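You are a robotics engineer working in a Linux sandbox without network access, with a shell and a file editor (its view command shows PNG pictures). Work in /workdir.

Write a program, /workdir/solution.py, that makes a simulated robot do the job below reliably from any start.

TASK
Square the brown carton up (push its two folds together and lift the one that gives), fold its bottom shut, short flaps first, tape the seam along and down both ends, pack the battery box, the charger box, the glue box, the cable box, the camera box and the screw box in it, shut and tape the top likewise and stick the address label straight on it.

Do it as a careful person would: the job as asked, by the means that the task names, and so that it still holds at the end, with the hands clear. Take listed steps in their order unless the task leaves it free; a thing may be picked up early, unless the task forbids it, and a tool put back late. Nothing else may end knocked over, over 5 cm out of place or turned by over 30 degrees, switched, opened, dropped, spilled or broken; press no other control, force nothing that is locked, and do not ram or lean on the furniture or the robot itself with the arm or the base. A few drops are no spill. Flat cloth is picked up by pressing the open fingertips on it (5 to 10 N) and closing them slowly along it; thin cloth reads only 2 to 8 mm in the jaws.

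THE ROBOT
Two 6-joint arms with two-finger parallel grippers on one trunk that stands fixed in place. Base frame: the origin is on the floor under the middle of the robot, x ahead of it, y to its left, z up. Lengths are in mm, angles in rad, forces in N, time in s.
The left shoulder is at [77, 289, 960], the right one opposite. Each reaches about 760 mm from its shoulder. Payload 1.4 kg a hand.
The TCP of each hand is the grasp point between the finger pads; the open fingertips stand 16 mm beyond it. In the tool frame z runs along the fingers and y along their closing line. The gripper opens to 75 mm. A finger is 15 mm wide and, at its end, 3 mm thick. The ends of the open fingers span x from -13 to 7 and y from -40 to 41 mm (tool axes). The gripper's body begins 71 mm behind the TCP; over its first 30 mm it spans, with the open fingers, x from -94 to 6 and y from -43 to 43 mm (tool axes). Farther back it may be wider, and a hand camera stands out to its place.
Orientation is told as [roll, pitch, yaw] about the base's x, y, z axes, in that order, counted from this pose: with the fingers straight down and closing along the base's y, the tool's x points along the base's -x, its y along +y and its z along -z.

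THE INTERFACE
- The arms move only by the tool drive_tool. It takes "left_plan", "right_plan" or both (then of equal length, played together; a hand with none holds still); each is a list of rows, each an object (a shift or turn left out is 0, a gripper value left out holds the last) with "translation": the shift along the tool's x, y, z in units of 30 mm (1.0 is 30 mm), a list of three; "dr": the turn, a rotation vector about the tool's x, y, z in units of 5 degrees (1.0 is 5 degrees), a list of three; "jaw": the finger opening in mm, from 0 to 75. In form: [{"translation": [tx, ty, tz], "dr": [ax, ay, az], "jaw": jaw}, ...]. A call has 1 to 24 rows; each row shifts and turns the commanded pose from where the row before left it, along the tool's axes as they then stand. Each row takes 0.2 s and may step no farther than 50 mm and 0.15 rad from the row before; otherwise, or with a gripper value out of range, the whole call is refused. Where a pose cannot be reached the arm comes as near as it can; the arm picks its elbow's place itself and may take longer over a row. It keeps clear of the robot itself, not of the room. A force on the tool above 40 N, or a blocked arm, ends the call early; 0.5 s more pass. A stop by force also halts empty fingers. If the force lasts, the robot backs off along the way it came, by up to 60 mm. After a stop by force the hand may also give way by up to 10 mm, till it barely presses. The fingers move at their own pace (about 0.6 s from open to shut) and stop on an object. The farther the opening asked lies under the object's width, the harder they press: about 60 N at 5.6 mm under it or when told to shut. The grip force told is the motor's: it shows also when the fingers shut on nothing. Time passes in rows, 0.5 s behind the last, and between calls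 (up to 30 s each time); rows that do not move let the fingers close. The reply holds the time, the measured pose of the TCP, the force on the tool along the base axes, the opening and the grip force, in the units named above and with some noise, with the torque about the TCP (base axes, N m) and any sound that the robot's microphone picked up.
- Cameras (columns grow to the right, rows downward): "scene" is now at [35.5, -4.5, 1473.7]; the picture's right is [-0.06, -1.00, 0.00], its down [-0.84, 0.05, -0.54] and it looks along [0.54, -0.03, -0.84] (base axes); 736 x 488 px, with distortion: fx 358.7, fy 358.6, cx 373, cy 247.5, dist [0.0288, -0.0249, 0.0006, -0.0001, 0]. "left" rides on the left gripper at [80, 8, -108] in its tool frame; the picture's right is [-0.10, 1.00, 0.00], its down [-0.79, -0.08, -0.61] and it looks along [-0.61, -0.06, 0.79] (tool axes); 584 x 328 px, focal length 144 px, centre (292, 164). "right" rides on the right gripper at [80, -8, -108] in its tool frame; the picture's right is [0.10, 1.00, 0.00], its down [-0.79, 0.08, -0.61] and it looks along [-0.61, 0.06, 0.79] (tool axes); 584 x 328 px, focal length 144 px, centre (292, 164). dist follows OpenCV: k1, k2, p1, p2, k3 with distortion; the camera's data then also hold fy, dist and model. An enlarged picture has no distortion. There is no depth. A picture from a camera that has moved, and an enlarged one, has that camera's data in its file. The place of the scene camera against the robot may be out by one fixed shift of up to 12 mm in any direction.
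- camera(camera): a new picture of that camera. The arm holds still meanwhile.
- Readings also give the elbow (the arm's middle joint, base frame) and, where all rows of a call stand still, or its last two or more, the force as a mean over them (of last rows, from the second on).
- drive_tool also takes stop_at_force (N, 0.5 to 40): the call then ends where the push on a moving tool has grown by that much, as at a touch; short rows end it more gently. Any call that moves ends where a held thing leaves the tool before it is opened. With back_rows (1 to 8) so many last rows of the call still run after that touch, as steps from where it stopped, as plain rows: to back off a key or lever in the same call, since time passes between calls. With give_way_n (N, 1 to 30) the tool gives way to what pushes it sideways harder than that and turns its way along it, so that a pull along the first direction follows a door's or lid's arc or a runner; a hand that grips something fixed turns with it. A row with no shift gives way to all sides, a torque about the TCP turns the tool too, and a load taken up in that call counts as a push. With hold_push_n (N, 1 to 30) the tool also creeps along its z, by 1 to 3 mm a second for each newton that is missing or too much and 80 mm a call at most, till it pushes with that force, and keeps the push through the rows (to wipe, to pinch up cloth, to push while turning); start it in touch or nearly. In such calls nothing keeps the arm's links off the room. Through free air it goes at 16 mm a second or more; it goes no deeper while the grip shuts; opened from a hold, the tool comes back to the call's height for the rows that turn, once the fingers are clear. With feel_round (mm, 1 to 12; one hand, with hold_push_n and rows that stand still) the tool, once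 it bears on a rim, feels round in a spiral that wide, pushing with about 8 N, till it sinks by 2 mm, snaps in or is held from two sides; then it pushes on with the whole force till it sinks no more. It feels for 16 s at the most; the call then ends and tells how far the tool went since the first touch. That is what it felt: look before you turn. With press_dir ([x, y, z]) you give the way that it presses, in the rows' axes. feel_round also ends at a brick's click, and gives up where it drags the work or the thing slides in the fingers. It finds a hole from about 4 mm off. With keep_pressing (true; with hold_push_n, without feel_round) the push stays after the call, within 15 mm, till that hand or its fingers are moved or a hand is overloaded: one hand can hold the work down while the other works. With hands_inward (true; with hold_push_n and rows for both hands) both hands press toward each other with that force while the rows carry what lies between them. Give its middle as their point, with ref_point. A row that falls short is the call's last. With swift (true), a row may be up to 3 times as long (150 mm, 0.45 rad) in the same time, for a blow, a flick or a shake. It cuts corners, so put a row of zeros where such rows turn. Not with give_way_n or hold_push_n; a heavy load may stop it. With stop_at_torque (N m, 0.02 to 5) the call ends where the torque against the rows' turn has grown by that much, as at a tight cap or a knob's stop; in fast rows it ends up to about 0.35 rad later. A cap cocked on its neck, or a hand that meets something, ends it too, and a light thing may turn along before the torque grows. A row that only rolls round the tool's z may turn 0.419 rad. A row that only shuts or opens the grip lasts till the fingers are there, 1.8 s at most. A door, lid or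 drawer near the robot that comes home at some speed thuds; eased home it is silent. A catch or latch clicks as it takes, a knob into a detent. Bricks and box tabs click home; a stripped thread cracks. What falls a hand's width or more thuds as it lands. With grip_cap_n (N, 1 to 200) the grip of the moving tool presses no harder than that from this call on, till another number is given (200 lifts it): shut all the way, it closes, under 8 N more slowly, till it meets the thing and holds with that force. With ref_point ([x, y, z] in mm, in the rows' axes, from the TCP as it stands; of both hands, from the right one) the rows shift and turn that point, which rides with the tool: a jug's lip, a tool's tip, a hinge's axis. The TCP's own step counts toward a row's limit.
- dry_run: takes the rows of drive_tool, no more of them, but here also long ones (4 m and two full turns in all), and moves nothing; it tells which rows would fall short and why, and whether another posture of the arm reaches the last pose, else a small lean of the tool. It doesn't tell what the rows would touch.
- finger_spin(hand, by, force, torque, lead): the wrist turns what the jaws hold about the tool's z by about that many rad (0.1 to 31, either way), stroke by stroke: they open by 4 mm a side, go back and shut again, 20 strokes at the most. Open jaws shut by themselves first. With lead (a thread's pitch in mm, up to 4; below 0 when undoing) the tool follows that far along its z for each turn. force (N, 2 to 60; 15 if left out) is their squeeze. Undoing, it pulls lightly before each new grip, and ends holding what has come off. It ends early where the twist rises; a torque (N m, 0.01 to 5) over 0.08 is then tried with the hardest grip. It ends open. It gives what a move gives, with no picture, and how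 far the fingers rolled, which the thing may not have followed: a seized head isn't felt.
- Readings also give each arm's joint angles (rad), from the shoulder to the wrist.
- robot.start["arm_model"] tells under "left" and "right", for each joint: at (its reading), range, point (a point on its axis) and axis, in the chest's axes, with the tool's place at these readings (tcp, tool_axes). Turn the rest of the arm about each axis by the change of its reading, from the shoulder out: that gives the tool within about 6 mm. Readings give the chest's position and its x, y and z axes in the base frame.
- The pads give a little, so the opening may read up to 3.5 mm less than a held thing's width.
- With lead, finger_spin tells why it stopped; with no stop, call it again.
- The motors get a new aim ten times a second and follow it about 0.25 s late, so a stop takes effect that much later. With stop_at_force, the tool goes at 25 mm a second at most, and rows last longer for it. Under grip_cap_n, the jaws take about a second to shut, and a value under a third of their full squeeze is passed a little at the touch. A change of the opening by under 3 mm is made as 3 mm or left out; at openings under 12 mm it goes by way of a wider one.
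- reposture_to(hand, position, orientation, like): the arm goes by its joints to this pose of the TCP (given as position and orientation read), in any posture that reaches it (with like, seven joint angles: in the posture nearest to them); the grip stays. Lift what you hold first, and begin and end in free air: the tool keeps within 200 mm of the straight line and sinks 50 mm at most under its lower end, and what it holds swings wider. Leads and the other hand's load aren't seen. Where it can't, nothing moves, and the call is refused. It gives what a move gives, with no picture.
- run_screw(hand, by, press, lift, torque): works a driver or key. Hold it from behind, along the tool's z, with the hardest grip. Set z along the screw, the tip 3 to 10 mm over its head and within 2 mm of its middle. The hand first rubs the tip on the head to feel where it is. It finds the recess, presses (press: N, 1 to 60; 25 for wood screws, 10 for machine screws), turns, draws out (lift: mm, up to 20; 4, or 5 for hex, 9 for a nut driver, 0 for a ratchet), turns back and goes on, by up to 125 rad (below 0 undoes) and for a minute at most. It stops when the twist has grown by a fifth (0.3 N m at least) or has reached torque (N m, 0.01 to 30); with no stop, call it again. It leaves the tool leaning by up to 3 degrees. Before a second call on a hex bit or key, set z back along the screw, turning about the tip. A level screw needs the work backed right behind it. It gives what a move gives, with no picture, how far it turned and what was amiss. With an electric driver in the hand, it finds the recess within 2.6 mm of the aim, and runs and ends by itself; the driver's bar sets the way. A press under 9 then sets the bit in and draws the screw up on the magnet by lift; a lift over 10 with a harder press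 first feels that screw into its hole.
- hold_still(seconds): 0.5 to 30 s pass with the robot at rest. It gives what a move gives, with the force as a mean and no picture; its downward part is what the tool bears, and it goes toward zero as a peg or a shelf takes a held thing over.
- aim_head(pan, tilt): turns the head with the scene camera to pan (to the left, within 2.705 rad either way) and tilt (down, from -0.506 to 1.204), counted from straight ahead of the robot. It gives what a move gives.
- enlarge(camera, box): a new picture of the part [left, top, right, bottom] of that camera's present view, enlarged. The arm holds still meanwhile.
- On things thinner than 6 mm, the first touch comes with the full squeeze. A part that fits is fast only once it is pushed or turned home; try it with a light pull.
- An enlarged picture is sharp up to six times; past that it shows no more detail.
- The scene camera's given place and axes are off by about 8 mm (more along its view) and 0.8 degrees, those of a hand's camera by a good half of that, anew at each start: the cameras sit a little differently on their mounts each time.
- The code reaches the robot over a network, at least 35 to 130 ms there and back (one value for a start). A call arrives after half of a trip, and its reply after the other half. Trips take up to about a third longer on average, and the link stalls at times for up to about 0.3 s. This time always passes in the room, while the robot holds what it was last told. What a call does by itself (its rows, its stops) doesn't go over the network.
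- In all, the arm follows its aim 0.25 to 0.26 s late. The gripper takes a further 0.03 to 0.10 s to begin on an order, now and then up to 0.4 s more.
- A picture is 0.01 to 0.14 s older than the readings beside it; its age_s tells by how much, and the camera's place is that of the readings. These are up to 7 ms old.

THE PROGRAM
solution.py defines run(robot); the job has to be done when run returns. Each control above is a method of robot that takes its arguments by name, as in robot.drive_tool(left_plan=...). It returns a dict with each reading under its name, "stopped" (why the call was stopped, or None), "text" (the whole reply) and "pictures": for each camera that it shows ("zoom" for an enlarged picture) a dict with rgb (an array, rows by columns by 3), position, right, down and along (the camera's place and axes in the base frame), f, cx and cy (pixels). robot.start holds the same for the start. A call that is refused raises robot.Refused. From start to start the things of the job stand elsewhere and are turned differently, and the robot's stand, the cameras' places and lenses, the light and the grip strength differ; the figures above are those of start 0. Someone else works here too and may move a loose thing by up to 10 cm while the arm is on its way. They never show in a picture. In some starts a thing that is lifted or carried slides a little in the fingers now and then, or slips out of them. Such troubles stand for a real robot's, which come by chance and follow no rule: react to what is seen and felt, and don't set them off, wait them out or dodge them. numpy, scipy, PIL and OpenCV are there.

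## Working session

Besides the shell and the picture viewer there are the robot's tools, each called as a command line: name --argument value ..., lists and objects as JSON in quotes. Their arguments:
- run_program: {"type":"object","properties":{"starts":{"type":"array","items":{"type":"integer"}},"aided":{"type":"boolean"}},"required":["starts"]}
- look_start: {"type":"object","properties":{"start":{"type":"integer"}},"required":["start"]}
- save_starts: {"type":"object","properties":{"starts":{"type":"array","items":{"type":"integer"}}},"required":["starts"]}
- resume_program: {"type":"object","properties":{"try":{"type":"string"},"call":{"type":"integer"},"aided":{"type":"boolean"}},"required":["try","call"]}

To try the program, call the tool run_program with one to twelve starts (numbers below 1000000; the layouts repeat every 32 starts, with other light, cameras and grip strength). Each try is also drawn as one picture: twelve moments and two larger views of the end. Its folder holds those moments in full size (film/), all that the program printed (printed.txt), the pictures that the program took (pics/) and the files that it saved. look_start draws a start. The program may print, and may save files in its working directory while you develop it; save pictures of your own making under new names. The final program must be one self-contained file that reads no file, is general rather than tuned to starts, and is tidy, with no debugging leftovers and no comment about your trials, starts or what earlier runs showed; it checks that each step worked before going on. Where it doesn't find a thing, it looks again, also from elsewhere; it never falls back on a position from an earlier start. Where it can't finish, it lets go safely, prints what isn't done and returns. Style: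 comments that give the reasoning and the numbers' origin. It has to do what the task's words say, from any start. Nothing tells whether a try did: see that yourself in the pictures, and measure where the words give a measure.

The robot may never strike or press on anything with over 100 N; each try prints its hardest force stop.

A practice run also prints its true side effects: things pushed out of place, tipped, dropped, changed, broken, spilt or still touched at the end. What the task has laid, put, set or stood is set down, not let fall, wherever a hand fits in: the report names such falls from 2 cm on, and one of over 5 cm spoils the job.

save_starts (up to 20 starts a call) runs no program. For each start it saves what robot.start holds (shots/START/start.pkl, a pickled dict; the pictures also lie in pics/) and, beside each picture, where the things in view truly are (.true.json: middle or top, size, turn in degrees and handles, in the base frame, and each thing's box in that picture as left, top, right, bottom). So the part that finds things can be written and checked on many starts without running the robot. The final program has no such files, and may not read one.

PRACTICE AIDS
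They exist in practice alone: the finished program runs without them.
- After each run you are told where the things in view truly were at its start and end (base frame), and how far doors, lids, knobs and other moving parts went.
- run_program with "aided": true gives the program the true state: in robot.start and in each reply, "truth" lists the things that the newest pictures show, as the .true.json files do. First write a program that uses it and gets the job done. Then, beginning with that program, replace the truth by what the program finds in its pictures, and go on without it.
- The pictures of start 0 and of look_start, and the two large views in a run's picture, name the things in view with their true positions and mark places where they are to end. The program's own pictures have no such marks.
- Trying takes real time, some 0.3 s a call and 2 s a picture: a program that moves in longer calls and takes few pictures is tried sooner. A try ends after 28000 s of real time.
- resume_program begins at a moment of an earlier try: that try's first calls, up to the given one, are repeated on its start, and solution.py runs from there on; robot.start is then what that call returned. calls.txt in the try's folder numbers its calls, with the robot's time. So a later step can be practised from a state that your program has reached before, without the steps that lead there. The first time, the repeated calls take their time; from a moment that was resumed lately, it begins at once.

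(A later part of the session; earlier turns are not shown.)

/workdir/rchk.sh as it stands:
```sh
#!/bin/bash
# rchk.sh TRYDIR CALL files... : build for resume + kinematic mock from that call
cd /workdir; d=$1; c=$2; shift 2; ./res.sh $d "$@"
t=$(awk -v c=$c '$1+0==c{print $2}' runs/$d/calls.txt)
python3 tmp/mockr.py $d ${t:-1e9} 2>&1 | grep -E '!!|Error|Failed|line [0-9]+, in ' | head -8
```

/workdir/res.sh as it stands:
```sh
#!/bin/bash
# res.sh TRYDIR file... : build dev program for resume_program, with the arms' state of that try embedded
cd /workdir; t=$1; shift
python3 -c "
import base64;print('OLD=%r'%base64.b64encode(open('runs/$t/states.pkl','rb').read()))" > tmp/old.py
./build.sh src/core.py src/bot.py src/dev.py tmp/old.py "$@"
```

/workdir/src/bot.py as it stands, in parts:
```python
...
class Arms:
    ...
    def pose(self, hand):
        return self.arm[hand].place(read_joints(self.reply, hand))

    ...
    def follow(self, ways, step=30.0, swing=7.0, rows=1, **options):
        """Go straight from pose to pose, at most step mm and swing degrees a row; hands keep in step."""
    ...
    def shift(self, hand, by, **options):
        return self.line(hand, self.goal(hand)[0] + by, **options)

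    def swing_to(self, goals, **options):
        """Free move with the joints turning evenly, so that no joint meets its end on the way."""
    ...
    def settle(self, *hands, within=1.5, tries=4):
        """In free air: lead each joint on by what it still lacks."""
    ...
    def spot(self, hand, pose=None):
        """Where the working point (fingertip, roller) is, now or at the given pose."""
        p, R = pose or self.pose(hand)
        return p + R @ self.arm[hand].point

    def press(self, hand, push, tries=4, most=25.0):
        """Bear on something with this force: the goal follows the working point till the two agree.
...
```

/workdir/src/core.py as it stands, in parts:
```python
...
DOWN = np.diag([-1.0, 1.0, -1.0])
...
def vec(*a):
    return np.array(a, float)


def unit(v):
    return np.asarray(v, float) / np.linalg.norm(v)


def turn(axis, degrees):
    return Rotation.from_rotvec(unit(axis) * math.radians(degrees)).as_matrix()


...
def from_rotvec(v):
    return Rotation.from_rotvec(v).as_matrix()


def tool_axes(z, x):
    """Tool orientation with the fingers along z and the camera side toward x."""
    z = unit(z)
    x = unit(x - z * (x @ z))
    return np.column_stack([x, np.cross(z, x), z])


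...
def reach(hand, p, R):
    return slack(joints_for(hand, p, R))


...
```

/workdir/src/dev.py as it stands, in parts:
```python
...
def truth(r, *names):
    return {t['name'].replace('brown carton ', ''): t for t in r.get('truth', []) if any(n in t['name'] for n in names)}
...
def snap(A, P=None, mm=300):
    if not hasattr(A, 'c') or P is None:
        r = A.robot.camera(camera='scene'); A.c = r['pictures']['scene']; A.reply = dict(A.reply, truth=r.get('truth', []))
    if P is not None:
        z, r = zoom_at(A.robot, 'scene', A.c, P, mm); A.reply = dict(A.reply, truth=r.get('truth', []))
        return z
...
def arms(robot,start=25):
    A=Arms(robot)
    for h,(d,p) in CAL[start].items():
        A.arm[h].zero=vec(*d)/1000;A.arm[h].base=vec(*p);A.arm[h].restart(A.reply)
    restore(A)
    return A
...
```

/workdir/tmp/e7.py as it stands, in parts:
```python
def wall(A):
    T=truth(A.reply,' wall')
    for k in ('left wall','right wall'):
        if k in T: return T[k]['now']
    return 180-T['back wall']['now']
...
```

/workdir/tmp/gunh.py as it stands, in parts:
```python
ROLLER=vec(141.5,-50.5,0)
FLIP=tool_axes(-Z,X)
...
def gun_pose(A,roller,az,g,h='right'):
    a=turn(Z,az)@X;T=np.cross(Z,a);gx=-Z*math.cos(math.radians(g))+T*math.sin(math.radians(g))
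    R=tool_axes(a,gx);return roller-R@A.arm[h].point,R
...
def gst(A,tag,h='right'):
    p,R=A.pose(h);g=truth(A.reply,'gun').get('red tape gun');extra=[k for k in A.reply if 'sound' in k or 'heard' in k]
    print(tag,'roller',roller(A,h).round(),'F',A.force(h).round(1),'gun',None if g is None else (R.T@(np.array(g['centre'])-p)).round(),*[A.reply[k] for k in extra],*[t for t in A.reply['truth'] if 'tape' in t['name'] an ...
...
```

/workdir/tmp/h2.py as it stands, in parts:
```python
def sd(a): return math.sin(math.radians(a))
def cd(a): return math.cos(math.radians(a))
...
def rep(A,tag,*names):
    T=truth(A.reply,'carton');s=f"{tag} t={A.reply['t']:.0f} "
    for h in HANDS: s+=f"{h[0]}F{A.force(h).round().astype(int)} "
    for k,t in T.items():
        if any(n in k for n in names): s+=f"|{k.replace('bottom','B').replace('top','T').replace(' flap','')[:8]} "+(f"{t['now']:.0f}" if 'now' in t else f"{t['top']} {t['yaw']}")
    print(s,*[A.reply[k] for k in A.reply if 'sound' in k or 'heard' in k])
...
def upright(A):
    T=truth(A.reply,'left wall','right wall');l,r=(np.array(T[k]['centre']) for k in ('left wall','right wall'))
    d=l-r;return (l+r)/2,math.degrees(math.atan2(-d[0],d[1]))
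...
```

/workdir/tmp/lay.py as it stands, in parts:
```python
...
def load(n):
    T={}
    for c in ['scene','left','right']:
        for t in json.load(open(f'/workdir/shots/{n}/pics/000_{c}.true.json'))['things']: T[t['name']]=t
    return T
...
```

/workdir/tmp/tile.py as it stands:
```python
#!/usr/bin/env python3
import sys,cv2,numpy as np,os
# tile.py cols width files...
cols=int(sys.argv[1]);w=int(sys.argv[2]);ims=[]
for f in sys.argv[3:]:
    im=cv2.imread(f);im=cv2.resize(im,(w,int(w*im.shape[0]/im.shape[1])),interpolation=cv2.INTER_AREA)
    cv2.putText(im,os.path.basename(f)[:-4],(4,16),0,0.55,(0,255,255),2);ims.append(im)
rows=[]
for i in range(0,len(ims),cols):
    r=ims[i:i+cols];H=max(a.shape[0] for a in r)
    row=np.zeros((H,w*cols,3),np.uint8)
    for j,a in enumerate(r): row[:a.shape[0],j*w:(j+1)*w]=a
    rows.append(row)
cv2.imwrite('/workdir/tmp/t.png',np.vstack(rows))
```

View /workdir/runs/041_start25/film.png

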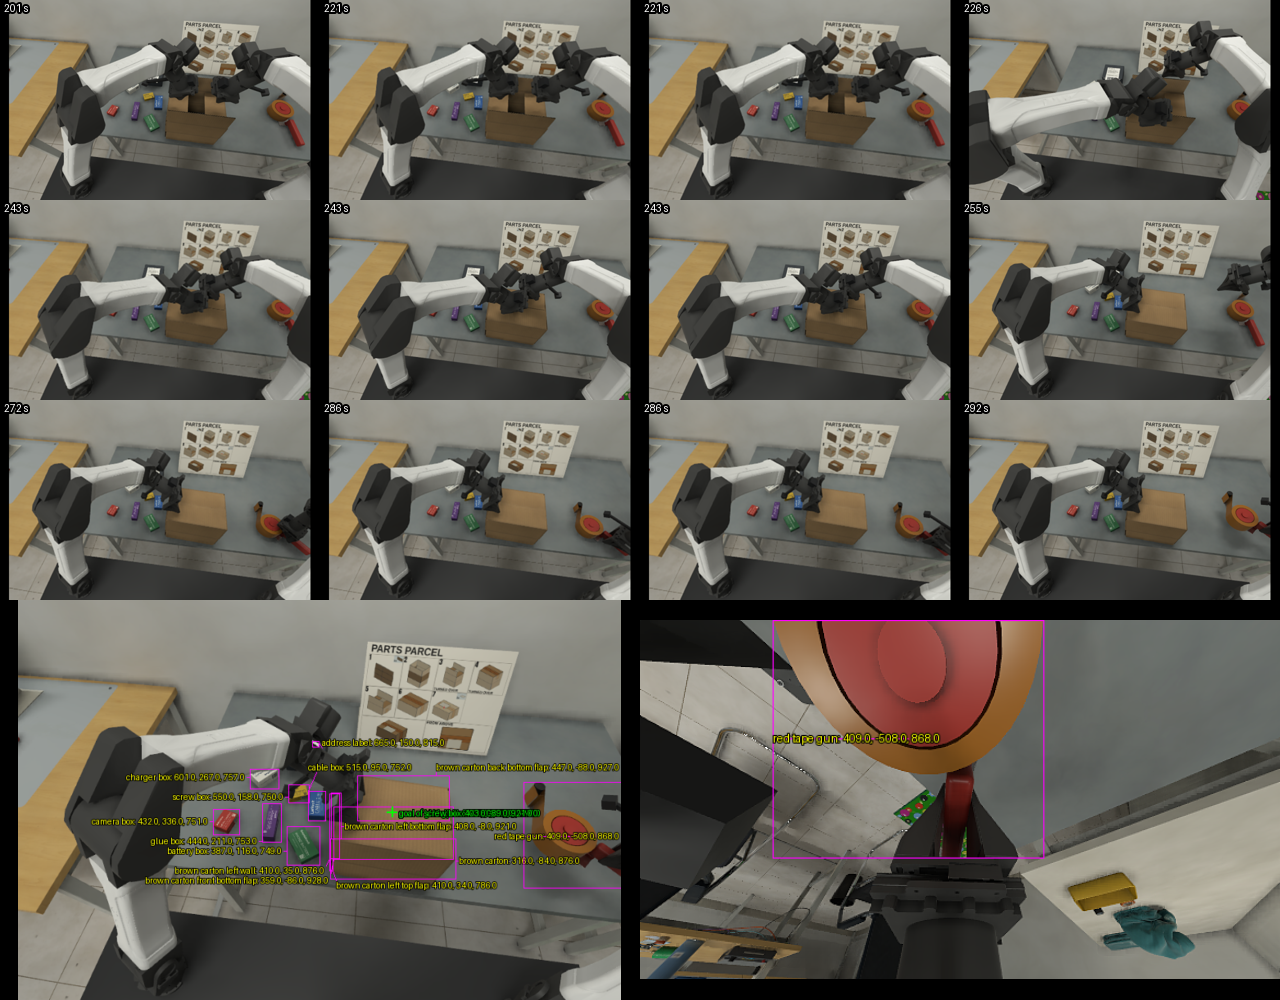

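View /workdir/start0/pics/000_scene.png

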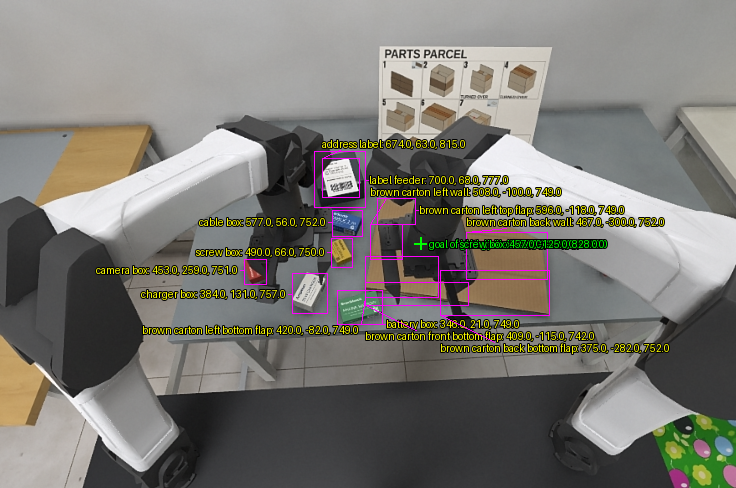

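```bash
cd /workdir; cat > tmp/g1.py <<'E'
exec(open('src/core.py').read());exec(open('tmp/gunh.py').read())
pt=FLIP.T@(ROLLER-vec(-55,-18,0))
def gp(roller,az,g):
    a=turn(Z,az)@X;T=np.cross(Z,a);gx=-Z*math.cos(math.radians(g))+T*math.sin(math.radians(g))
    R=tool_axes(a,gx);return roller-R@pt,R
print(pt)
for name,P in (('wall',vec(400,-224,885)),('edge',vec(400,-215,940)),('mid',vec(403,-89,942)),('edge2',vec(408,38,940)),('wall2',vec(408,47,885))):
    print(name,[ (g,round(reach('right',*gp(P,-3,g)),2)) for g in range(-105,91,15)])
E
python3 tmp/g1.py; cat tmp/mockr.py | head -60
```

```text
[196.5  32.5   0. ]
wall [(-105, -0.05), (-90, 0.12), (-75, 0.3), (-60, 0.49), (-45, 0.58), (-30, 0.54), (-15, 0.48), (0, 0.41), (15, 0.33), (30, 0.24), (45, 0.16), (60, 0.01), (75, -0.42), (90, -0.7)]
edge [(-105, 0.12), (-90, 0.33), (-75, 0.44), (-60, 0.49), (-45, 0.56), (-30, 0.68), (-15, 0.69), (0, 0.63), (15, 0.54), (30, 0.43), (45, 0.3), (60, 0.2), (75, -0.04), (90, -0.5)]
mid [(-105, 0.23), (-90, 0.3), (-75, 0.32), (-60, 0.34), (-45, 0.38), (-30, 0.44), (-15, 0.53), (0, 0.67), (15, 0.63), (30, 0.45), (45, 0.26), (60, 0.07), (75, -0.12), (90, -0.85)]
edge2 [(-105, -1.0), (-90, -1.0), (-75, 0.05), (-60, 0.26), (-45, 0.28), (-30, 0.32), (-15, 0.37), (0, 0.43), (15, 0.52), (30, 0.63), (45, 0.41), (60, 0.2), (75, -0.07), (90, -0.6)]
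wall2 [(-105, -1.0), (-90, -1.0), (-75, -1.0), (-60, 0.25), (-45, 0.27), (-30, 0.31), (-15, 0.36), (0, 0.42), (15, 0.51), (30, 0.52), (45, 0.3), (60, 0.01), (75, -0.52), (90, -0.81)]
import sys,pickle,runpy,os
sys.path.insert(0,'/workdir/tmp');from mock import *
# mockr.py TRYDIR t : mock starting from the logged state nearest to robot time t
L=pickle.load(open(f'/workdir/runs/{sys.argv[1]}/log.pkl','rb'));t=float(sys.argv[2])
sent,r,ok=min(L,key=lambda e:abs(e[1]['t']-t))
m=Mock(int(sys.argv[1].split('start')[1]));pics=m.start['pictures'];m.start=dict(r,pictures=pics);m.r=dict(m.start);m.P=dict(sent)
if not r.get('truth'): m.r['truth']=m.start['truth']=[e[1]['truth'] for e in L if e[1].get('truth')][-1]
os.chdir('/workdir/tmp');runpy.run_path('/workdir/solution.py',init_globals={'MOCK':1})['run'](m)
```

```bash
cd /workdir; cat > tmp/g2.py <<'E'
@logged
def run(robot):
    A=arms(robot);snap(A);h='right'
    c,yaw=upright(A);K=turn(Z,yaw);T=K@Y
    W=lambda along,z,dx=0:c*vec(1,1,0)+K@vec(dx,along,z)
    G=lambda along,z,g:gun_pose(A,W(along,z),yaw,g)
    A.swing_to({h:G(-200,930,25)})
    A.follow({h:[G(-160,885,25)]});A.settle(h);snap(A,W(-130,900),120);gst(A,'before')
    A.follow({h:[G(-135,885,25)]},step=6,push={h:5*T});print(A.press(h,6*T));snap(A,W(-130,900),120);gst(A,'wall')
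    al=(A.spot(h)-c)@T
    A.reply=robot.hold_still(seconds=1)
    A.follow({h:[G(al,928,25)]},step=6,push={h:6*T});snap(A,W(-130,900),120);gst(A,'up')
    for a in (30,60,90):
        A.follow({h:[G(al+12-12*cd(a),930+12*sd(a),25-a*.4)]},step=6,push={h:6*(T*cd(a)-Z*sd(a))})
    gst(A,'edge')
    A.follow({h:[G(-50,942,-11)]},step=8,push={h:-6*Z+1*T});snap(A,W(-90,920),120);gst(A,'top');rep(A,'','inside','bottom')
    print(A.reply['text'][:600])
E
./rchk.sh 041_start25 181 tmp/h2.py tmp/gunh.py tmp/g2.py
```

```text
  File "/workdir/tmp/mockr.py", line 8, in <module>
  File "/workdir/solution.py", line 409, in run
  File "/workdir/solution.py", line 553, in run
  File "/workdir/solution.py", line 500, in upright
  File "/workdir/solution.py", line 500, in <genexpr>
KeyError: 'right wall'
```

```bash
cd /workdir; sed -i 's/c,yaw=upright(A);K=turn(Z,yaw);T=K@Y/c,yaw=vec(403,-89,876),-3;K=turn(Z,yaw);T=K@Y/' tmp/g2.py; ./rchk.sh 041_start25 181 tmp/h2.py tmp/gunh.py tmp/g2.py
```

```text
  File "/workdir/tmp/mockr.py", line 8, in <module>
  File "/workdir/solution.py", line 409, in run
  File "/workdir/solution.py", line 566, in run
KeyError: 'text'
```

resume_program --try "041_start25" --call 181 --aided true

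```text
start 25: the program ran to its end; ended at 319 s after 21 calls; force stops 0; side effects: order carton back bottom is still touched; order carton front bottom is still touched; order gun is still touched; picture: runs/042_start25/film.png
truly, at the start (base frame, mm): battery box middle [387.0, 116.0, 749.0], turned -144.0 degrees; brown carton inside top [445.0, -105.0, 828.0], turned -90.0 degrees; charger box middle [601.0, 267.0, 757.0], turned 140.0 degrees; glue box middle [444.0, 211.0, 753.0], turned -178.0 degrees; cable box middle [515.0, 85.0, 752.0], turned -2.0 degrees; camera box middle [432.0, 336.0, 751.0], turned -15.0 degrees; screw box middle [550.0, 158.0, 750.0], turned -67.0 degrees; address label middle [665.0, 150.0, 815.0], turned -90.0 degrees; brown carton left bottom flap middle [400.0, -70.0, 749.0], turned to 0.0 degrees (shut 90.0, open 0.0); brown carton front bottom flap middle [396.0, -105.0, 742.0], turned to 0.0 degrees (shut 90.0, open 0.0); brown carton left wall middle [490.0, -70.0, 749.0], turned to 2.0 degrees (shut 90.0, open 0.0); brown carton back bottom flap middle [396.0, -275.0, 752.0], turned to 0.0 degrees (shut 90.0, open 0.0); brown carton back wall middle [490.0, -275.0, 752.0], turned to 178.0 degrees (shut 90.0, open 0.0); brown carton left top flap middle [580.0, -70.0, 749.0], turned to 0.0 degrees (shut 90.0, open 0.0); brown carton front top flap middle [584.0, -105.0, 742.0], turned to 0.0 degrees (shut 90.0, open 0.0); brown carton back top flap middle [584.0, -275.0, 752.0], turned to 0.0 degrees (shut 90.0, open 0.0)
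truly, at the end (base frame, mm): brown carton middle [314.0, -78.0, 876.0], turned -95.0 degrees; battery box middle [387.0, 116.0, 749.0], turned -144.0 degrees; brown carton inside top [401.0, -85.0, 921.0], turned -95.0 degrees; charger box middle [601.0, 267.0, 757.0], turned 140.0 degrees; glue box middle [444.0, 211.0, 753.0], turned -178.0 degrees; cable box middle [515.0, 95.0, 752.0], turned 4.0 degrees; camera box middle [432.0, 336.0, 751.0], turned -15.0 degrees; screw box middle [550.0, 158.0, 750.0], turned -67.0 degrees; address label middle [665.0, 150.0, 815.0], turned -90.0 degrees; brown carton left bottom flap middle [408.0, -6.0, 921.0], turned to 93.3 degrees (shut 90.0, open 0.0); brown carton left wall middle [411.0, 37.0, 876.0], turned to 90.8 degrees (shut 90.0, open 0.0); red tape gun middle [386.0, -198.0, 1056.0], turned -107.0 degrees; brown carton front bottom flap middle [357.0, -82.0, 928.0], turned to 88.8 degrees (shut 90.0, open 0.0); brown carton back bottom flap middle [445.0, -86.0, 927.0], turned to 90.4 degrees (shut 90.0, open 0.0); brown carton back wall middle [488.0, -90.0, 876.0], turned to 89.2 degrees (shut 90.0, open 0.0); brown carton right bottom flap middle [394.0, -163.0, 921.0], turned to 92.4 degrees (shut 90.0, open 0.0)
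truly, parts that move: brown carton left bottom flap turns from 90 (shut) to 0 (open) degrees: 0 at the start, 0 to 93.3 on the way, 93.3 at the end; brown carton front bottom flap turns from 90 (shut) to 0 (open) degrees: 0 at the start, 0 to 90.4 on the way, 88.8 at the end; brown carton left wall turns from 90 (shut) to 0 (open) degrees: 2 at the start, 2 to 91.5 on the way, 90.8 at the end; brown carton back bottom flap turns from 90 (shut) to 0 (open) degrees: 0 at the start, 0 to 90.4 on the way, 90.4 at the end; brown carton back wall turns from 90 (shut) to 0 (open) degrees: 178 at the start, 88.5 to 178 on the way, 89.2 at the end; brown carton left top flap turns from 90 (shut) to 0 (open) degrees: 0 at the start, 0 to 0.8 on the way, 0.7 at the end; brown carton front top flap turns from 90 (shut) to 0 (open) degrees: 0 at the start, 0 to 0 on the way, 0 at the end; brown carton back top flap turns from 90 (shut) to 0 (open) degrees: 0 at the start, 0 to 0 on the way, 0 at the end
restored 292.0 291.6
before roller [ 394. -249.  884.] F [ 0.2  0.1 -0.1] gun [ 52. -22.  -0.]
19.39417657912373
wall roller [ 397. -205.  885.] F [-0.2  5.8  0.4] gun [ 50. -27.   0.]
up roller [ 395. -201.  924.] F [-2.9  3.9  2.7] gun [ 51. -27.  -1.] rip
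edge roller [ 373. -207.  906.] F [-1.3 -0.1  0.5] gun [ 52. -25.  -2.]
top roller [ 368. -199.  902.] F [-2.5  4.9  1.4] gun [ 53. -27.  -1.]
 t=319 lF[  1   1 -16] rF[-3  5  1] |inside [401.0, -85.0, 921.0] -95.0|left B 93|front B 89|back B 90|right B 92
t: 318.6
left_position: [391.8, -12.4, 946.2]
left_orientation: [0.028, -0.977, -1.665]
left_contact_force: [0.3, 0.6, 17.5]
left_moment: [-0.13, -0.04, -0.03]
left_width: 75.0
left_grip_force: 0.1
left_joint angles: [0.532, 0.346, 0.0, 1.754, 0.452, 0.74, -0.85]
left_elbow: [154.1, 244.0, 1208.2]
right_position: [392.1, -154.5, 1101.1]
right_orientation: [-1.297, -1.168, 1.201]
right_contact_force: [-0.6, -6.6, -5.7]
right_moment: [-0.56, 0.02, 0.24]
right_width: 21.9
right_grip_force: 59.4
right_joint angles: [0.805, -0.354, 0.0, 2.307, -0.209, 2.487, -0.25]
right_elbow: [9.8, -351.2, 1207.8
```

```bash
cd /workdir; ls runs/042_start25/pics; python3 tmp/tile.py 2 700 runs/042_start25/pics/*zoom.png; cat runs/042_start25/printed.txt | tail -22
```

```text
228_scene.json
228_scene.png
235_zoom.json
235_zoom.png
240_zoom.json
240_zoom.png
244_zoom.json
244_zoom.png
249_zoom.json
249_zoom.png
wall roller [ 397. -205.  885.] F [-0.2  5.8  0.4] gun [ 50. -27.   0.]
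up roller [ 395. -201.  924.] F [-2.9  3.9  2.7] gun [ 51. -27.  -1.] rip
edge roller [ 373. -207.  906.] F [-1.3 -0.1  0.5] gun [ 52. -25.  -2.]
top roller [ 368. -199.  902.] F [-2.5  4.9  1.4] gun [ 53. -27.  -1.]
 t=319 lF[  1   1 -16] rF[-3  5  1] |inside [401.0, -85.0, 921.0] -95.0|left B 93|front B 89|back B 90|right B 92
t: 318.6
left_position: [391.8, -12.4, 946.2]
left_orientation: [0.028, -0.977, -1.665]
left_contact_force: [0.3, 0.6, 17.5]
left_moment: [-0.13, -0.04, -0.03]
left_width: 75.0
left_grip_force: 0.1
left_joint angles: [0.532, 0.346, 0.0, 1.754, 0.452, 0.74, -0.85]
left_elbow: [154.1, 244.0, 1208.2]
right_position: [392.1, -154.5, 1101.1]
right_orientation: [-1.297, -1.168, 1.201]
right_contact_force: [-0.6, -6.6, -5.7]
right_moment: [-0.56, 0.02, 0.24]
right_width: 21.9
right_grip_force: 59.4
right_joint angles: [0.805, -0.354, 0.0, 2.307, -0.209, 2.487, -0.25]
right_elbow: [9.8, -351.2, 1207.8
```

View /workdir/tmp/t.png

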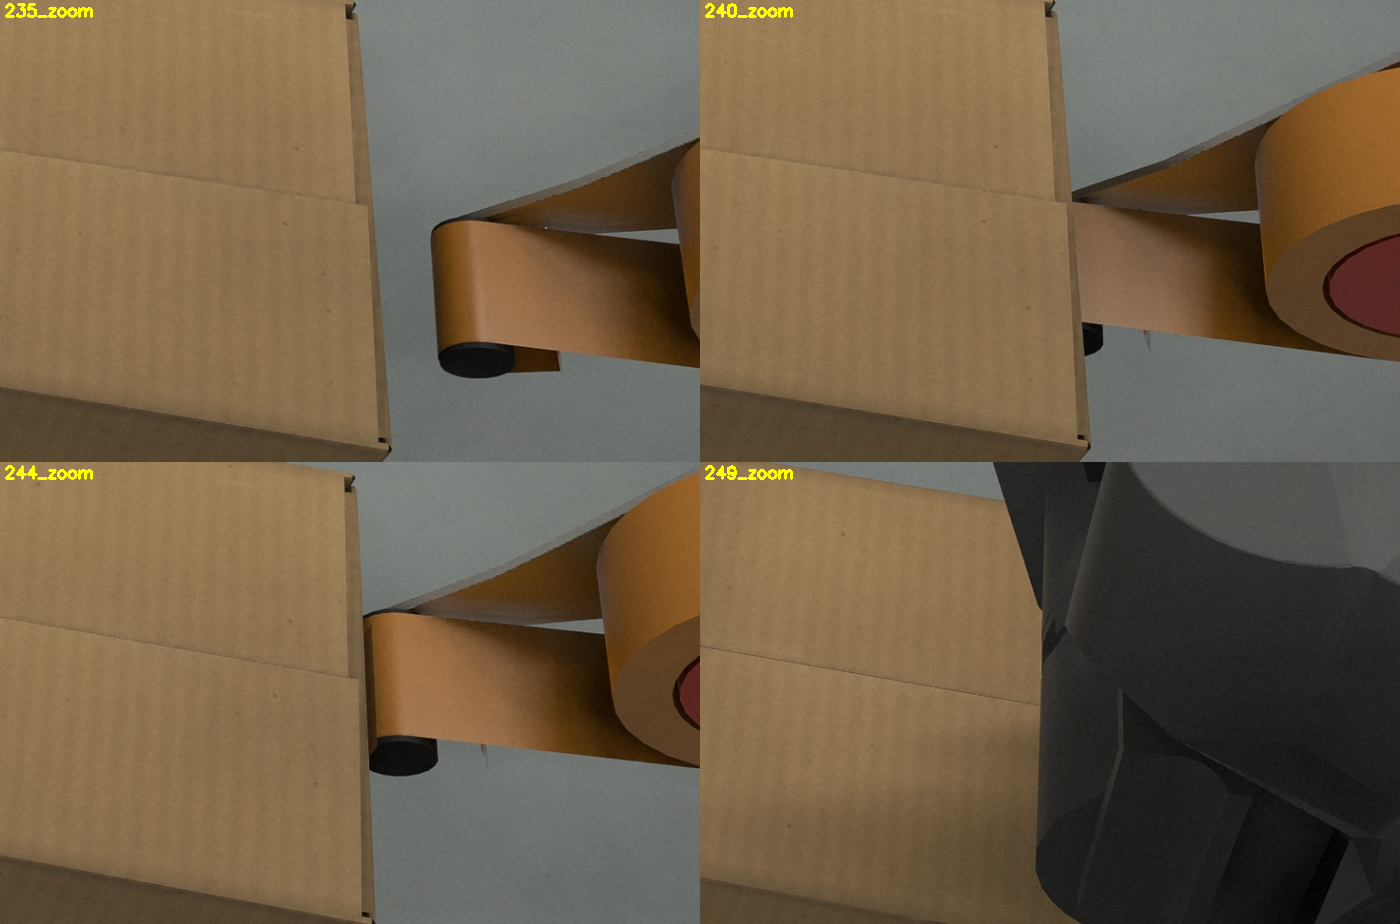

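```bash
cd /workdir
python3 - <<'E'
import json,glob,pickle
L=pickle.load(open('/workdir/runs/042_start25/log.pkl','rb'))
for e in L[::3]:
    print([t for t in e[1].get('truth',[]) if 'gun' in t['name']], e[1]['right_width'])
E
cat > tmp/g1.py <<'E'
exec(open('src/core.py').read());exec(open('tmp/gunh.py').read())
def G(t): return turn(Y,-t)@FLIP     # tool axes in the gun frame; fingers lean toward the head
def gp(roller,az,g,t):
    a=turn(Z,az)@X;T=np.cross(Z,a);gx=-Z*math.cos(math.radians(g))+T*math.sin(math.radians(g))
    Kg=np.column_stack([gx,np.cross(-a,gx),-a]);R=Kg@G(t)
    return roller-Kg@(ROLLER-vec(-55,-18,0)),R
print(G(30)[:,2])
for t in (0,20,35,50):
  print('tilt',t)
  for c in (vec(400,-90,0),vec(450,-50,0),vec(400,-150,0),vec(450,-150,0)):
    s=f'{c[:2]} '
    for az in (-15,0,15,30):
        T=turn(Z,az)@Y;m=[]
        for top in (930,848):
            m.append(min(reach('right',*gp(c+T*al+Z*(top+z),az,g,t)) for al,z,g in ((-150,-55,45),(-135,12,45),(-100,12,20),(100,12,-10),(135,12,-50),(135,-55,-60),(135,-55,-30))))
        s+=f' az{az}:{m[0]:.2f}/{m[1]:.2f}'
    print(s)
  print(' pick',[(y,round(reach('right',vec(420,-590,769),turn(Z,y)@G(t)),2)) for y in range(-30,91,15)])
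E
python3 tmp/g1.py
```

```text
[{'name': 'red tape gun', 'centre': [388.0, -402.0, 1040.0], 'size': [307.0, 125.0, 58.0], 'yaw': 83.0, 'tilt': 91, 'foot_top_z': [874.0, 1207.0], 'handles': [[385.0, -421.0, 1133.0]]}] 21.9
[{'name': 'red tape gun', 'centre': [387.0, -360.0, 990.0], 'size': [307.0, 125.0, 58.0], 'yaw': 85.0, 'tilt': 91, 'foot_top_z': [824.0, 1156.0], 'handles': [[385.0, -379.0, 1083.0]]}] 21.9
[{'name': 'red tape gun', 'centre': [390.0, -327.0, 989.0], 'size': [307.0, 125.0, 58.0], 'yaw': 87.0, 'tilt': 91, 'foot_top_z': [823.0, 1155.0], 'handles': [[388.0, -350.0, 1081.0]]}] 21.9
[{'name': 'red tape gun', 'centre': [390.0, -321.0, 991.0], 'size': [307.0, 125.0, 58.0], 'yaw': 83.0, 'tilt': 91, 'foot_top_z': [825.0, 1157.0], 'handles': [[387.0, -339.0, 1085.0]]}] 21.9
[{'name': 'red tape gun', 'centre': [383.0, -255.0, 1042.0], 'size': [307.0, 125.0, 58.0], 'yaw': -141.0, 'tilt': 83, 'foot_top_z': [881.0, 1203.0], 'handles': [[394.0, -229.0, 1133.0]]}] 21.9
[ 0.5        0.        -0.8660254]
tilt 0
[400. -90.]  az-15:-1.00/-1.15 az0:0.22/-0.28 az15:0.41/0.03 az30:0.55/0.28
[450. -50.]  az-15:-1.00/-1.00 az0:-1.00/-1.00 az15:0.45/0.10 az30:0.62/0.37
[ 400. -150.]  az-15:0.04/-0.56 az0:0.31/-0.13 az15:0.45/0.13 az30:0.45/0.14
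[ 450. -150.]  az-15:0.14/-0.37 az0:0.39/-0.02 az15:0.52/0.24 az30:0.48/0.16
 pick [(-30, -0.91), (-15, -0.62), (0, -0.34), (15, -0.06), (30, 0.21), (45, 0.48), (60, 0.61), (75, 0.56), (90, 0.52)]
tilt 20
[400. -90.]  az-15:-1.00/-1.00 az0:-1.00/-1.00 az15:0.18/0.20 az30:0.30/0.30
[450. -50.]  az-15:-1.00/-1.00 az0:-1.00/-1.00 az15:-1.00/-1.00 az30:0.38/0.38
[ 400. -150.]  az-15:-1.00/-1.00 az0:-1.00/-1.00 az15:0.21/0.21 az30:0.30/0.30
[ 450. -150.]  az-15:-1.00/-1.00 az0:-1.00/-1.00 az15:0.29/0.29 az30:0.35/0.35
 pick [(-30, -0.9), (-15, -0.59), (0, -0.28), (15, 0.03), (30, 0.32), (45, 0.6), (60, 0.43), (75, 0.17), (90, -1.37)]
tilt 35
[400. -90.]  az-15:-1.00/-1.00 az0:-1.00/-1.00 az15:-1.00/-1.00 az30:0.03/0.26
[450. -50.]  az-15:-1.00/-1.00 az0:-1.00/-1.00 az15:-1.00/-1.00 az30:-1.00/0.23
[ 400. -150.]  az-15:-1.00/-1.00 az0:-1.00/-1.00 az15:-0.62/-0.51 az30:-0.60/0.26
[ 450. -150.]  az-15:-1.00/-1.00 az0:-1.00/-1.00 az15:-1.00/-1.00 az30:-1.00/-1.00
 pick [(-30, -0.91), (-15, -0.6), (0, -0.28), (15, 0.06), (30, 0.39), (45, 0.6), (60, 0.2), (75, -1.13), (90, -1.0)]
tilt 50
[400. -90.]  az-15:-1.00/-1.00 az0:-1.00/-1.00 az15:-1.08/-1.00 az30:-0.61/-0.61
[450. -50.]  az-15:-1.00/-1.00 az0:-1.00/-1.00 az15:-1.00/-1.00 az30:-1.00/-1.00
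[ 400. -150.]  az-15:-1.00/-1.00 az0:-1.02/-1.00 az15:-1.00/-0.57 az30:-1.00/-0.62
[ 450. -150.]  az-15:-1.00/-1.00 az0:-1.05/-1.00 az15:-1.00/-1.00 az30:-1.00/-1.00
 pick [(-30, -0.93), (-15, -0.66), (0, -0.34), (15, 0.03), (30, 0.45), (45, 0.46), (60, -0.85), (75, -0.97), (90, -1.0)]
```

```bash
cd /workdir; cat > tmp/tape.py <<'E'
def true_roller(A):
    g=truth(A.reply,'gun').get('red tape gun')
    if not g or 'MOCK' in globals(): return A.spot('right')
    p,R=A.pose('right');c=np.array(g['centre']);d=unit(c-g['handles'][0]);z=-R[:,2];z=unit(z-d*(z@d))
    gx=from_rotvec(-z*math.atan2(18,93.5))@d;gy=np.cross(z,gx)
    return c+141.5*gx-50.5*gy
def roll_along(A,c,yaw,way,state,pr=None,step=7):
    """way: (along,z,normal angle,gamma,N)"""
    h='right';K=turn(Z,yaw);T=K@Y
    for al,z,a,g,N in way:
        n=-Z*cd(a)-T*sd(a);t=T*cd(a)-Z*sd(a)
        for again in range(3):
            P=c*vec(1,1,0)+T*al+Z*z
            A.follow({h:[gun_pose(A,P,yaw,g)]},step=step,swing=4,push={h:N*n+state['pull']*t+state['side']*(K@X)})
            e=P-A.spot(h)
            state['pull']=float(np.clip(state['pull']+.08*(e@t),0,7));state['side']=float(np.clip(state['side']+.05*(e@K@X),-2,2))
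            if pr: pr(al,z,e,n,t)
            if e@t<8: break
E
cat > tmp/g3.py <<'E'
@logged
def run(robot):
    A=arms(robot);snap(A);h='right'
    c,yaw=vec(403,-89,876),-3;K=turn(Z,yaw);T=K@Y;top=930
    W=lambda along,z,dx=0:c*vec(1,1,0)+K@vec(dx,along,z)
    loc=lambda P:(K.T@(P-c*vec(1,1,0))).round().astype(int)
    G=lambda along,z,g:gun_pose(A,W(along,z),yaw,g)
    A.swing_to({h:G(-200,930,35)})
    A.follow({h:[G(-160,875,35)]});A.settle(h);snap(A)
    p,R=A.pose(h);A.arm[h].point=R.T@(true_roller(A)-p);print(A.arm[h].point)
    A.follow({h:[G(-150,875,35)]});A.settle(h)
    S=dict(pull=0,side=0)
    def pr(al,z,e,n,t): print(al,z,'spot',loc(A.spot(h)),'true',loc(true_roller(A)),'pull %.1f side %.1f'%(S['pull'],S['side']),*[A.reply[k] for k in A.reply if 'sound' in k or 'heard' in k])
    roll_along(A,c,yaw,[(-135,875,-90,35,5)],S,pr);S['pull']=3
    roll_along(A,c,yaw,[(-135,900,-90,35,4),(-135,922,-90,35,3),(-133,936,-60,33,2),(-124,943,-20,30,3),(-105,942,0,25,6),(-70,942,0,20,7),(-30,942,0,20,7)],S,pr)
    snap(A,W(-70,920),120);rep(A,'','inside','bottom')
    A.shift('left',vec(0,20,50),push=0*Z,step=10);A.swing_to({'left':(vec(300,450,1000),turn(Z,30)@DOWN)})
    snap(A);snap(A,W(0,920),180);rep(A,'','inside','bottom')
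E
./rchk.sh 041_start25 181 tmp/h2.py tmp/gunh.py tmp/tape.py tmp/g3.py
```

```text
(no output)
```

resume_program --try "041_start25" --call 181 --aided true

```text
start 25: the program ran to its end; ended at 326 s after 29 calls; force stops 0; side effects: order gun is still touched; picture: runs/043_start25/film.png
truly, at the start (base frame, mm): battery box middle [387.0, 116.0, 749.0], turned -144.0 degrees; brown carton inside top [445.0, -105.0, 828.0], turned -90.0 degrees; charger box middle [601.0, 267.0, 757.0], turned 140.0 degrees; glue box middle [444.0, 211.0, 753.0], turned -178.0 degrees; cable box middle [515.0, 85.0, 752.0], turned -2.0 degrees; camera box middle [432.0, 336.0, 751.0], turned -15.0 degrees; screw box middle [550.0, 158.0, 750.0], turned -67.0 degrees; address label middle [665.0, 150.0, 815.0], turned -90.0 degrees; brown carton left bottom flap middle [400.0, -70.0, 749.0], turned to 0.0 degrees (shut 90.0, open 0.0); brown carton front bottom flap middle [396.0, -105.0, 742.0], turned to 0.0 degrees (shut 90.0, open 0.0); brown carton left wall middle [490.0, -70.0, 749.0], turned to 2.0 degrees (shut 90.0, open 0.0); brown carton back bottom flap middle [396.0, -275.0, 752.0], turned to 0.0 degrees (shut 90.0, open 0.0); brown carton back wall middle [490.0, -275.0, 752.0], turned to 178.0 degrees (shut 90.0, open 0.0); brown carton left top flap middle [580.0, -70.0, 749.0], turned to 0.0 degrees (shut 90.0, open 0.0); brown carton front top flap middle [584.0, -105.0, 742.0], turned to 0.0 degrees (shut 90.0, open 0.0); brown carton back top flap middle [584.0, -275.0, 752.0], turned to 0.0 degrees (shut 90.0, open 0.0)
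truly, at the end (base frame, mm): brown carton middle [325.0, 44.0, 876.0], turned -103.0 degrees; battery box middle [410.0, 186.0, 749.0], turned -179.0 degrees; brown carton inside top [409.0, 25.0, 921.0], turned -103.0 degrees; charger box middle [601.0, 267.0, 757.0], turned 140.0 degrees; glue box middle [450.0, 227.0, 753.0], turned 178.0 degrees; camera box middle [432.0, 336.0, 751.0], turned -15.0 degrees; screw box middle [558.0, 172.0, 750.0], turned -51.0 degrees; address label middle [665.0, 150.0, 815.0], turned -90.0 degrees; red tape gun middle [379.0, -193.0, 1012.0], turned 116.0 degrees; brown carton right bottom flap middle [393.0, -55.0, 922.0], turned to 92.3 degrees (shut 90.0, open 0.0); brown carton right wall middle [382.0, -97.0, 877.0], turned to 87.7 degrees (shut 90.0, open 0.0); brown carton back bottom flap middle [459.0, 7.0, 953.0], turned to 53.3 degrees (shut 90.0, open 0.0); brown carton front bottom flap middle [358.0, 37.0, 953.0], turned to 52.9 degrees (shut 90.0, open 0.0); brown carton back wall middle [493.0, 0.0, 876.0], turned to 92.3 degrees (shut 90.0, open 0.0); brown carton right top flap middle [381.0, -97.0, 787.0], turned to 0.0 degrees (shut 90.0, open 0.0); brown carton left bottom flap middle [425.0, 99.0, 921.0], turned to 93.1 degrees (shut 90.0, open 0.0)
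truly, parts that move: brown carton left bottom flap turns from 90 (shut) to 0 (open) degrees: 0 at the start, 0 to 93.3 on the way, 93.1 at the end; brown carton front bottom flap turns from 90 (shut) to 0 (open) degrees: 0 at the start, 0 to 89 on the way, 52.9 at the end; brown carton left wall turns from 90 (shut) to 0 (open) degrees: 2 at the start, 2 to 90.9 on the way, 87.7 at the end; brown carton back bottom flap turns from 90 (shut) to 0 (open) degrees: 0 at the start, 0 to 90.4 on the way, 53.3 at the end; brown carton back wall turns from 90 (shut) to 0 (open) degrees: 178 at the start, 89.1 to 178 on the way, 92.3 at the end; brown carton left top flap turns from 90 (shut) to 0 (open) degrees: 0 at the start, 0 to 0.7 on the way, 0.7 at the end; brown carton front top flap turns from 90 (shut) to 0 (open) degrees: 0 at the start, 0 to 0 on the way, 0 at the end; brown carton back top flap turns from 90 (shut) to 0 (open) degrees: 0 at the start, 0 to 0 on the way, 0 at the end
restored 292.0 291.6
[195.38  22.6    3.97]
-135 875 spot [  -4 -127  875] true [  -4 -132  873] pull 0.0 side 0.2
-135 900 spot [  11 -128  924] true [  11 -133  921] pull 1.1 side -0.3
-135 922 spot [   4 -122  937] true [   3 -127  935] pull 0.0 side -0.5 rip
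-133 936 spot [  -7 -123  936] true [  -9 -127  934] pull 0.0 side -0.2
-124 943 spot [  -4 -124  935] true [  -7 -127  935] pull 0.2 side 0.0
-105 942 spot [ -38 -128  882] true [ -42 -132  881] pull 2.0 side 2.0 snap
-105 942 spot [ -34 -127  886] true [ -34 -133  883] pull 3.8 side 2.0
-105 942 spot [ -33 -126  887] true [ -35 -133  884] pull 5.4 side 2.0
-70 942 spot [ -39 -111  871] true [ -42 -121  869] pull 7.0 side 2.0
-70 942 spot [ -39 -110  871] true [ -42 -120  869] pull 7.0 side 2.0
-70 942 spot [ -39 -110  871] true [ -42 -120  869] pull 7.0 side 2.0
-30 942 spot [-46 -70 864] true [-50 -80 862] pull 7.0 side 2.0
-30 942 spot [-46 -70 864] true [-50 -80 862] pull 7.0 side 2.0
-30 942 spot [-46 -70 864] true [-50 -80 862] pull 7.0 side 2.0
 t=319 lF[  1   1 -16] rF[-1  6  2] |inside [398.0, -39.0, 921.0] -102.0|front B 89|left B 93|back B 90|right B 92
 t=326 lF[0 0 1] rF[-3 -1  3] |inside [409.0, 25.0, 921.0] -103.0|right B 92|back B 53|front B 53|left B 93
```

```bash
cd /workdir; ls runs/043_start25/pics runs/043_start25/film; python3 tmp/tile.py 2 700 runs/043_start25/pics/*zoom.png runs/043_start25/film/0[45]*
```

```text
runs/043_start25/film:
00_290s.png
01_290s.png
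02_292s.png
03_292s.png
04_301s.png
05_301s.png
06_318s.png
07_318s.png
08_326s.png
09_326s.png
10_326s.png
11_326s.png

runs/043_start25/pics:
229_scene.json
229_scene.png
236_scene.json
236_scene.png
254_zoom.json
254_zoom.png
257_scene.json
257_scene.png
258_zoom.json
258_zoom.png
```

View /workdir/tmp/t.png

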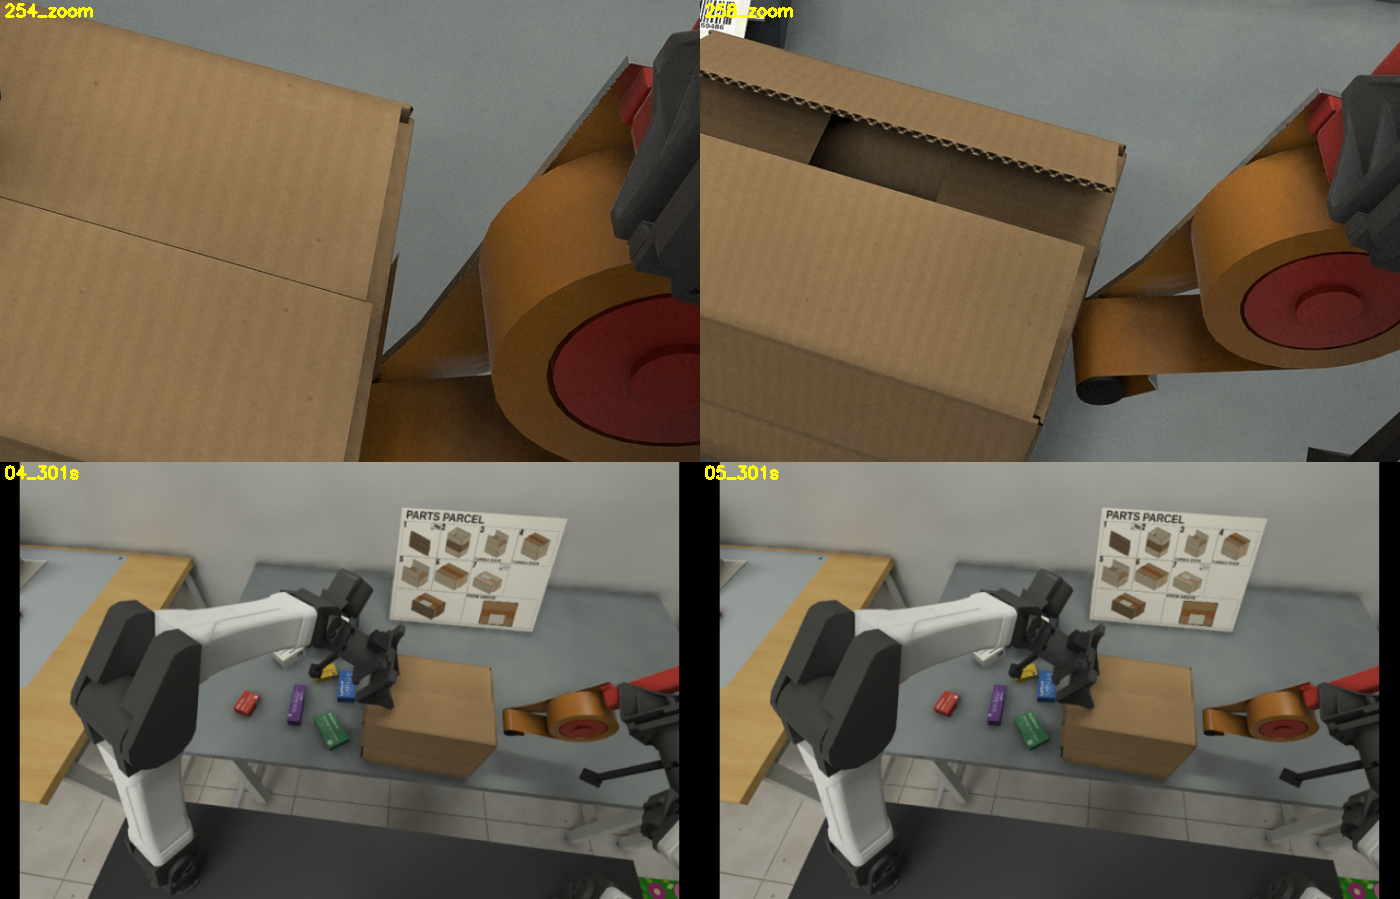

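```bash
cd /workdir
cat > tmp/tape.py <<'E'
def true_roller(A):
    g=truth(A.reply,'gun').get('red tape gun')
    if not g or 'MOCK' in globals(): return A.spot('right')
    p,R=A.pose('right');c=np.array(g['centre']);d=unit(c-g['handles'][0]);z=-R[:,2];z=unit(z-d*(z@d))
    gx=from_rotvec(-z*math.atan2(18,93.5))@d;gy=np.cross(z,gx)
    return c+141.5*gx-50.5*gy
def roll_along(A,c,yaw,way,S,pr=None,step=7):
    """way: (along,z,normal angle,gamma,N)"""
    h='right';K=turn(Z,yaw);T=K@Y
    for al,z,a,g,N in way:
        n=-Z*cd(a)-T*sd(a);t=T*cd(a)-Z*sd(a)
        for again in range(3):
            P=c*vec(1,1,0)+T*al+Z*z
            A.follow({h:[gun_pose(A,P+S['off'],yaw,g)]},step=step,swing=4,push={h:N*n+S['pull']*t})
            e=P-A.spot(h);e2=e-n*(e@n) if N else e
            S['off']=np.clip(S['off']+.6*e2,-15,15)
            if pr: pr(al,z,e,n,t)
            if np.abs(e2).max()<6: break
E
python3 - <<'E'
s=open('/workdir/tmp/g3.py').read()
s=s.replace("S=dict(pull=0,side=0)","S=dict(pull=0,off=np.zeros(3))").replace("'pull %.1f side %.1f'%(S['pull'],S['side'])","'off',S['off'].round()")
s=s.replace("S['pull']=3","S['pull']=1").replace("[(-135,900,-90,35,4),(-135,922,-90,35,3),(-133,936,-60,33,2),(-124,943,-20,30,3),(-105,942,0,25,6),(-70,942,0,20,7),(-30,942,0,20,7)]","[(-132,900,-90,35,4),(-132,920,-90,35,3),(-134,950,-90,30,0),(-108,950,0,25,0),(-105,942,0,22,5),(-70,942,0,20,6),(-30,942,0,20,6)]").replace("[(-135,875,-90,35,5)]","[(-132,875,-90,35,4)]")
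open('/workdir/tmp/g3.py','w').write(s)
E
./rchk.sh 041_start25 181 tmp/h2.py tmp/gunh.py tmp/tape.py tmp/g3.py
```

```text
(no output)
```

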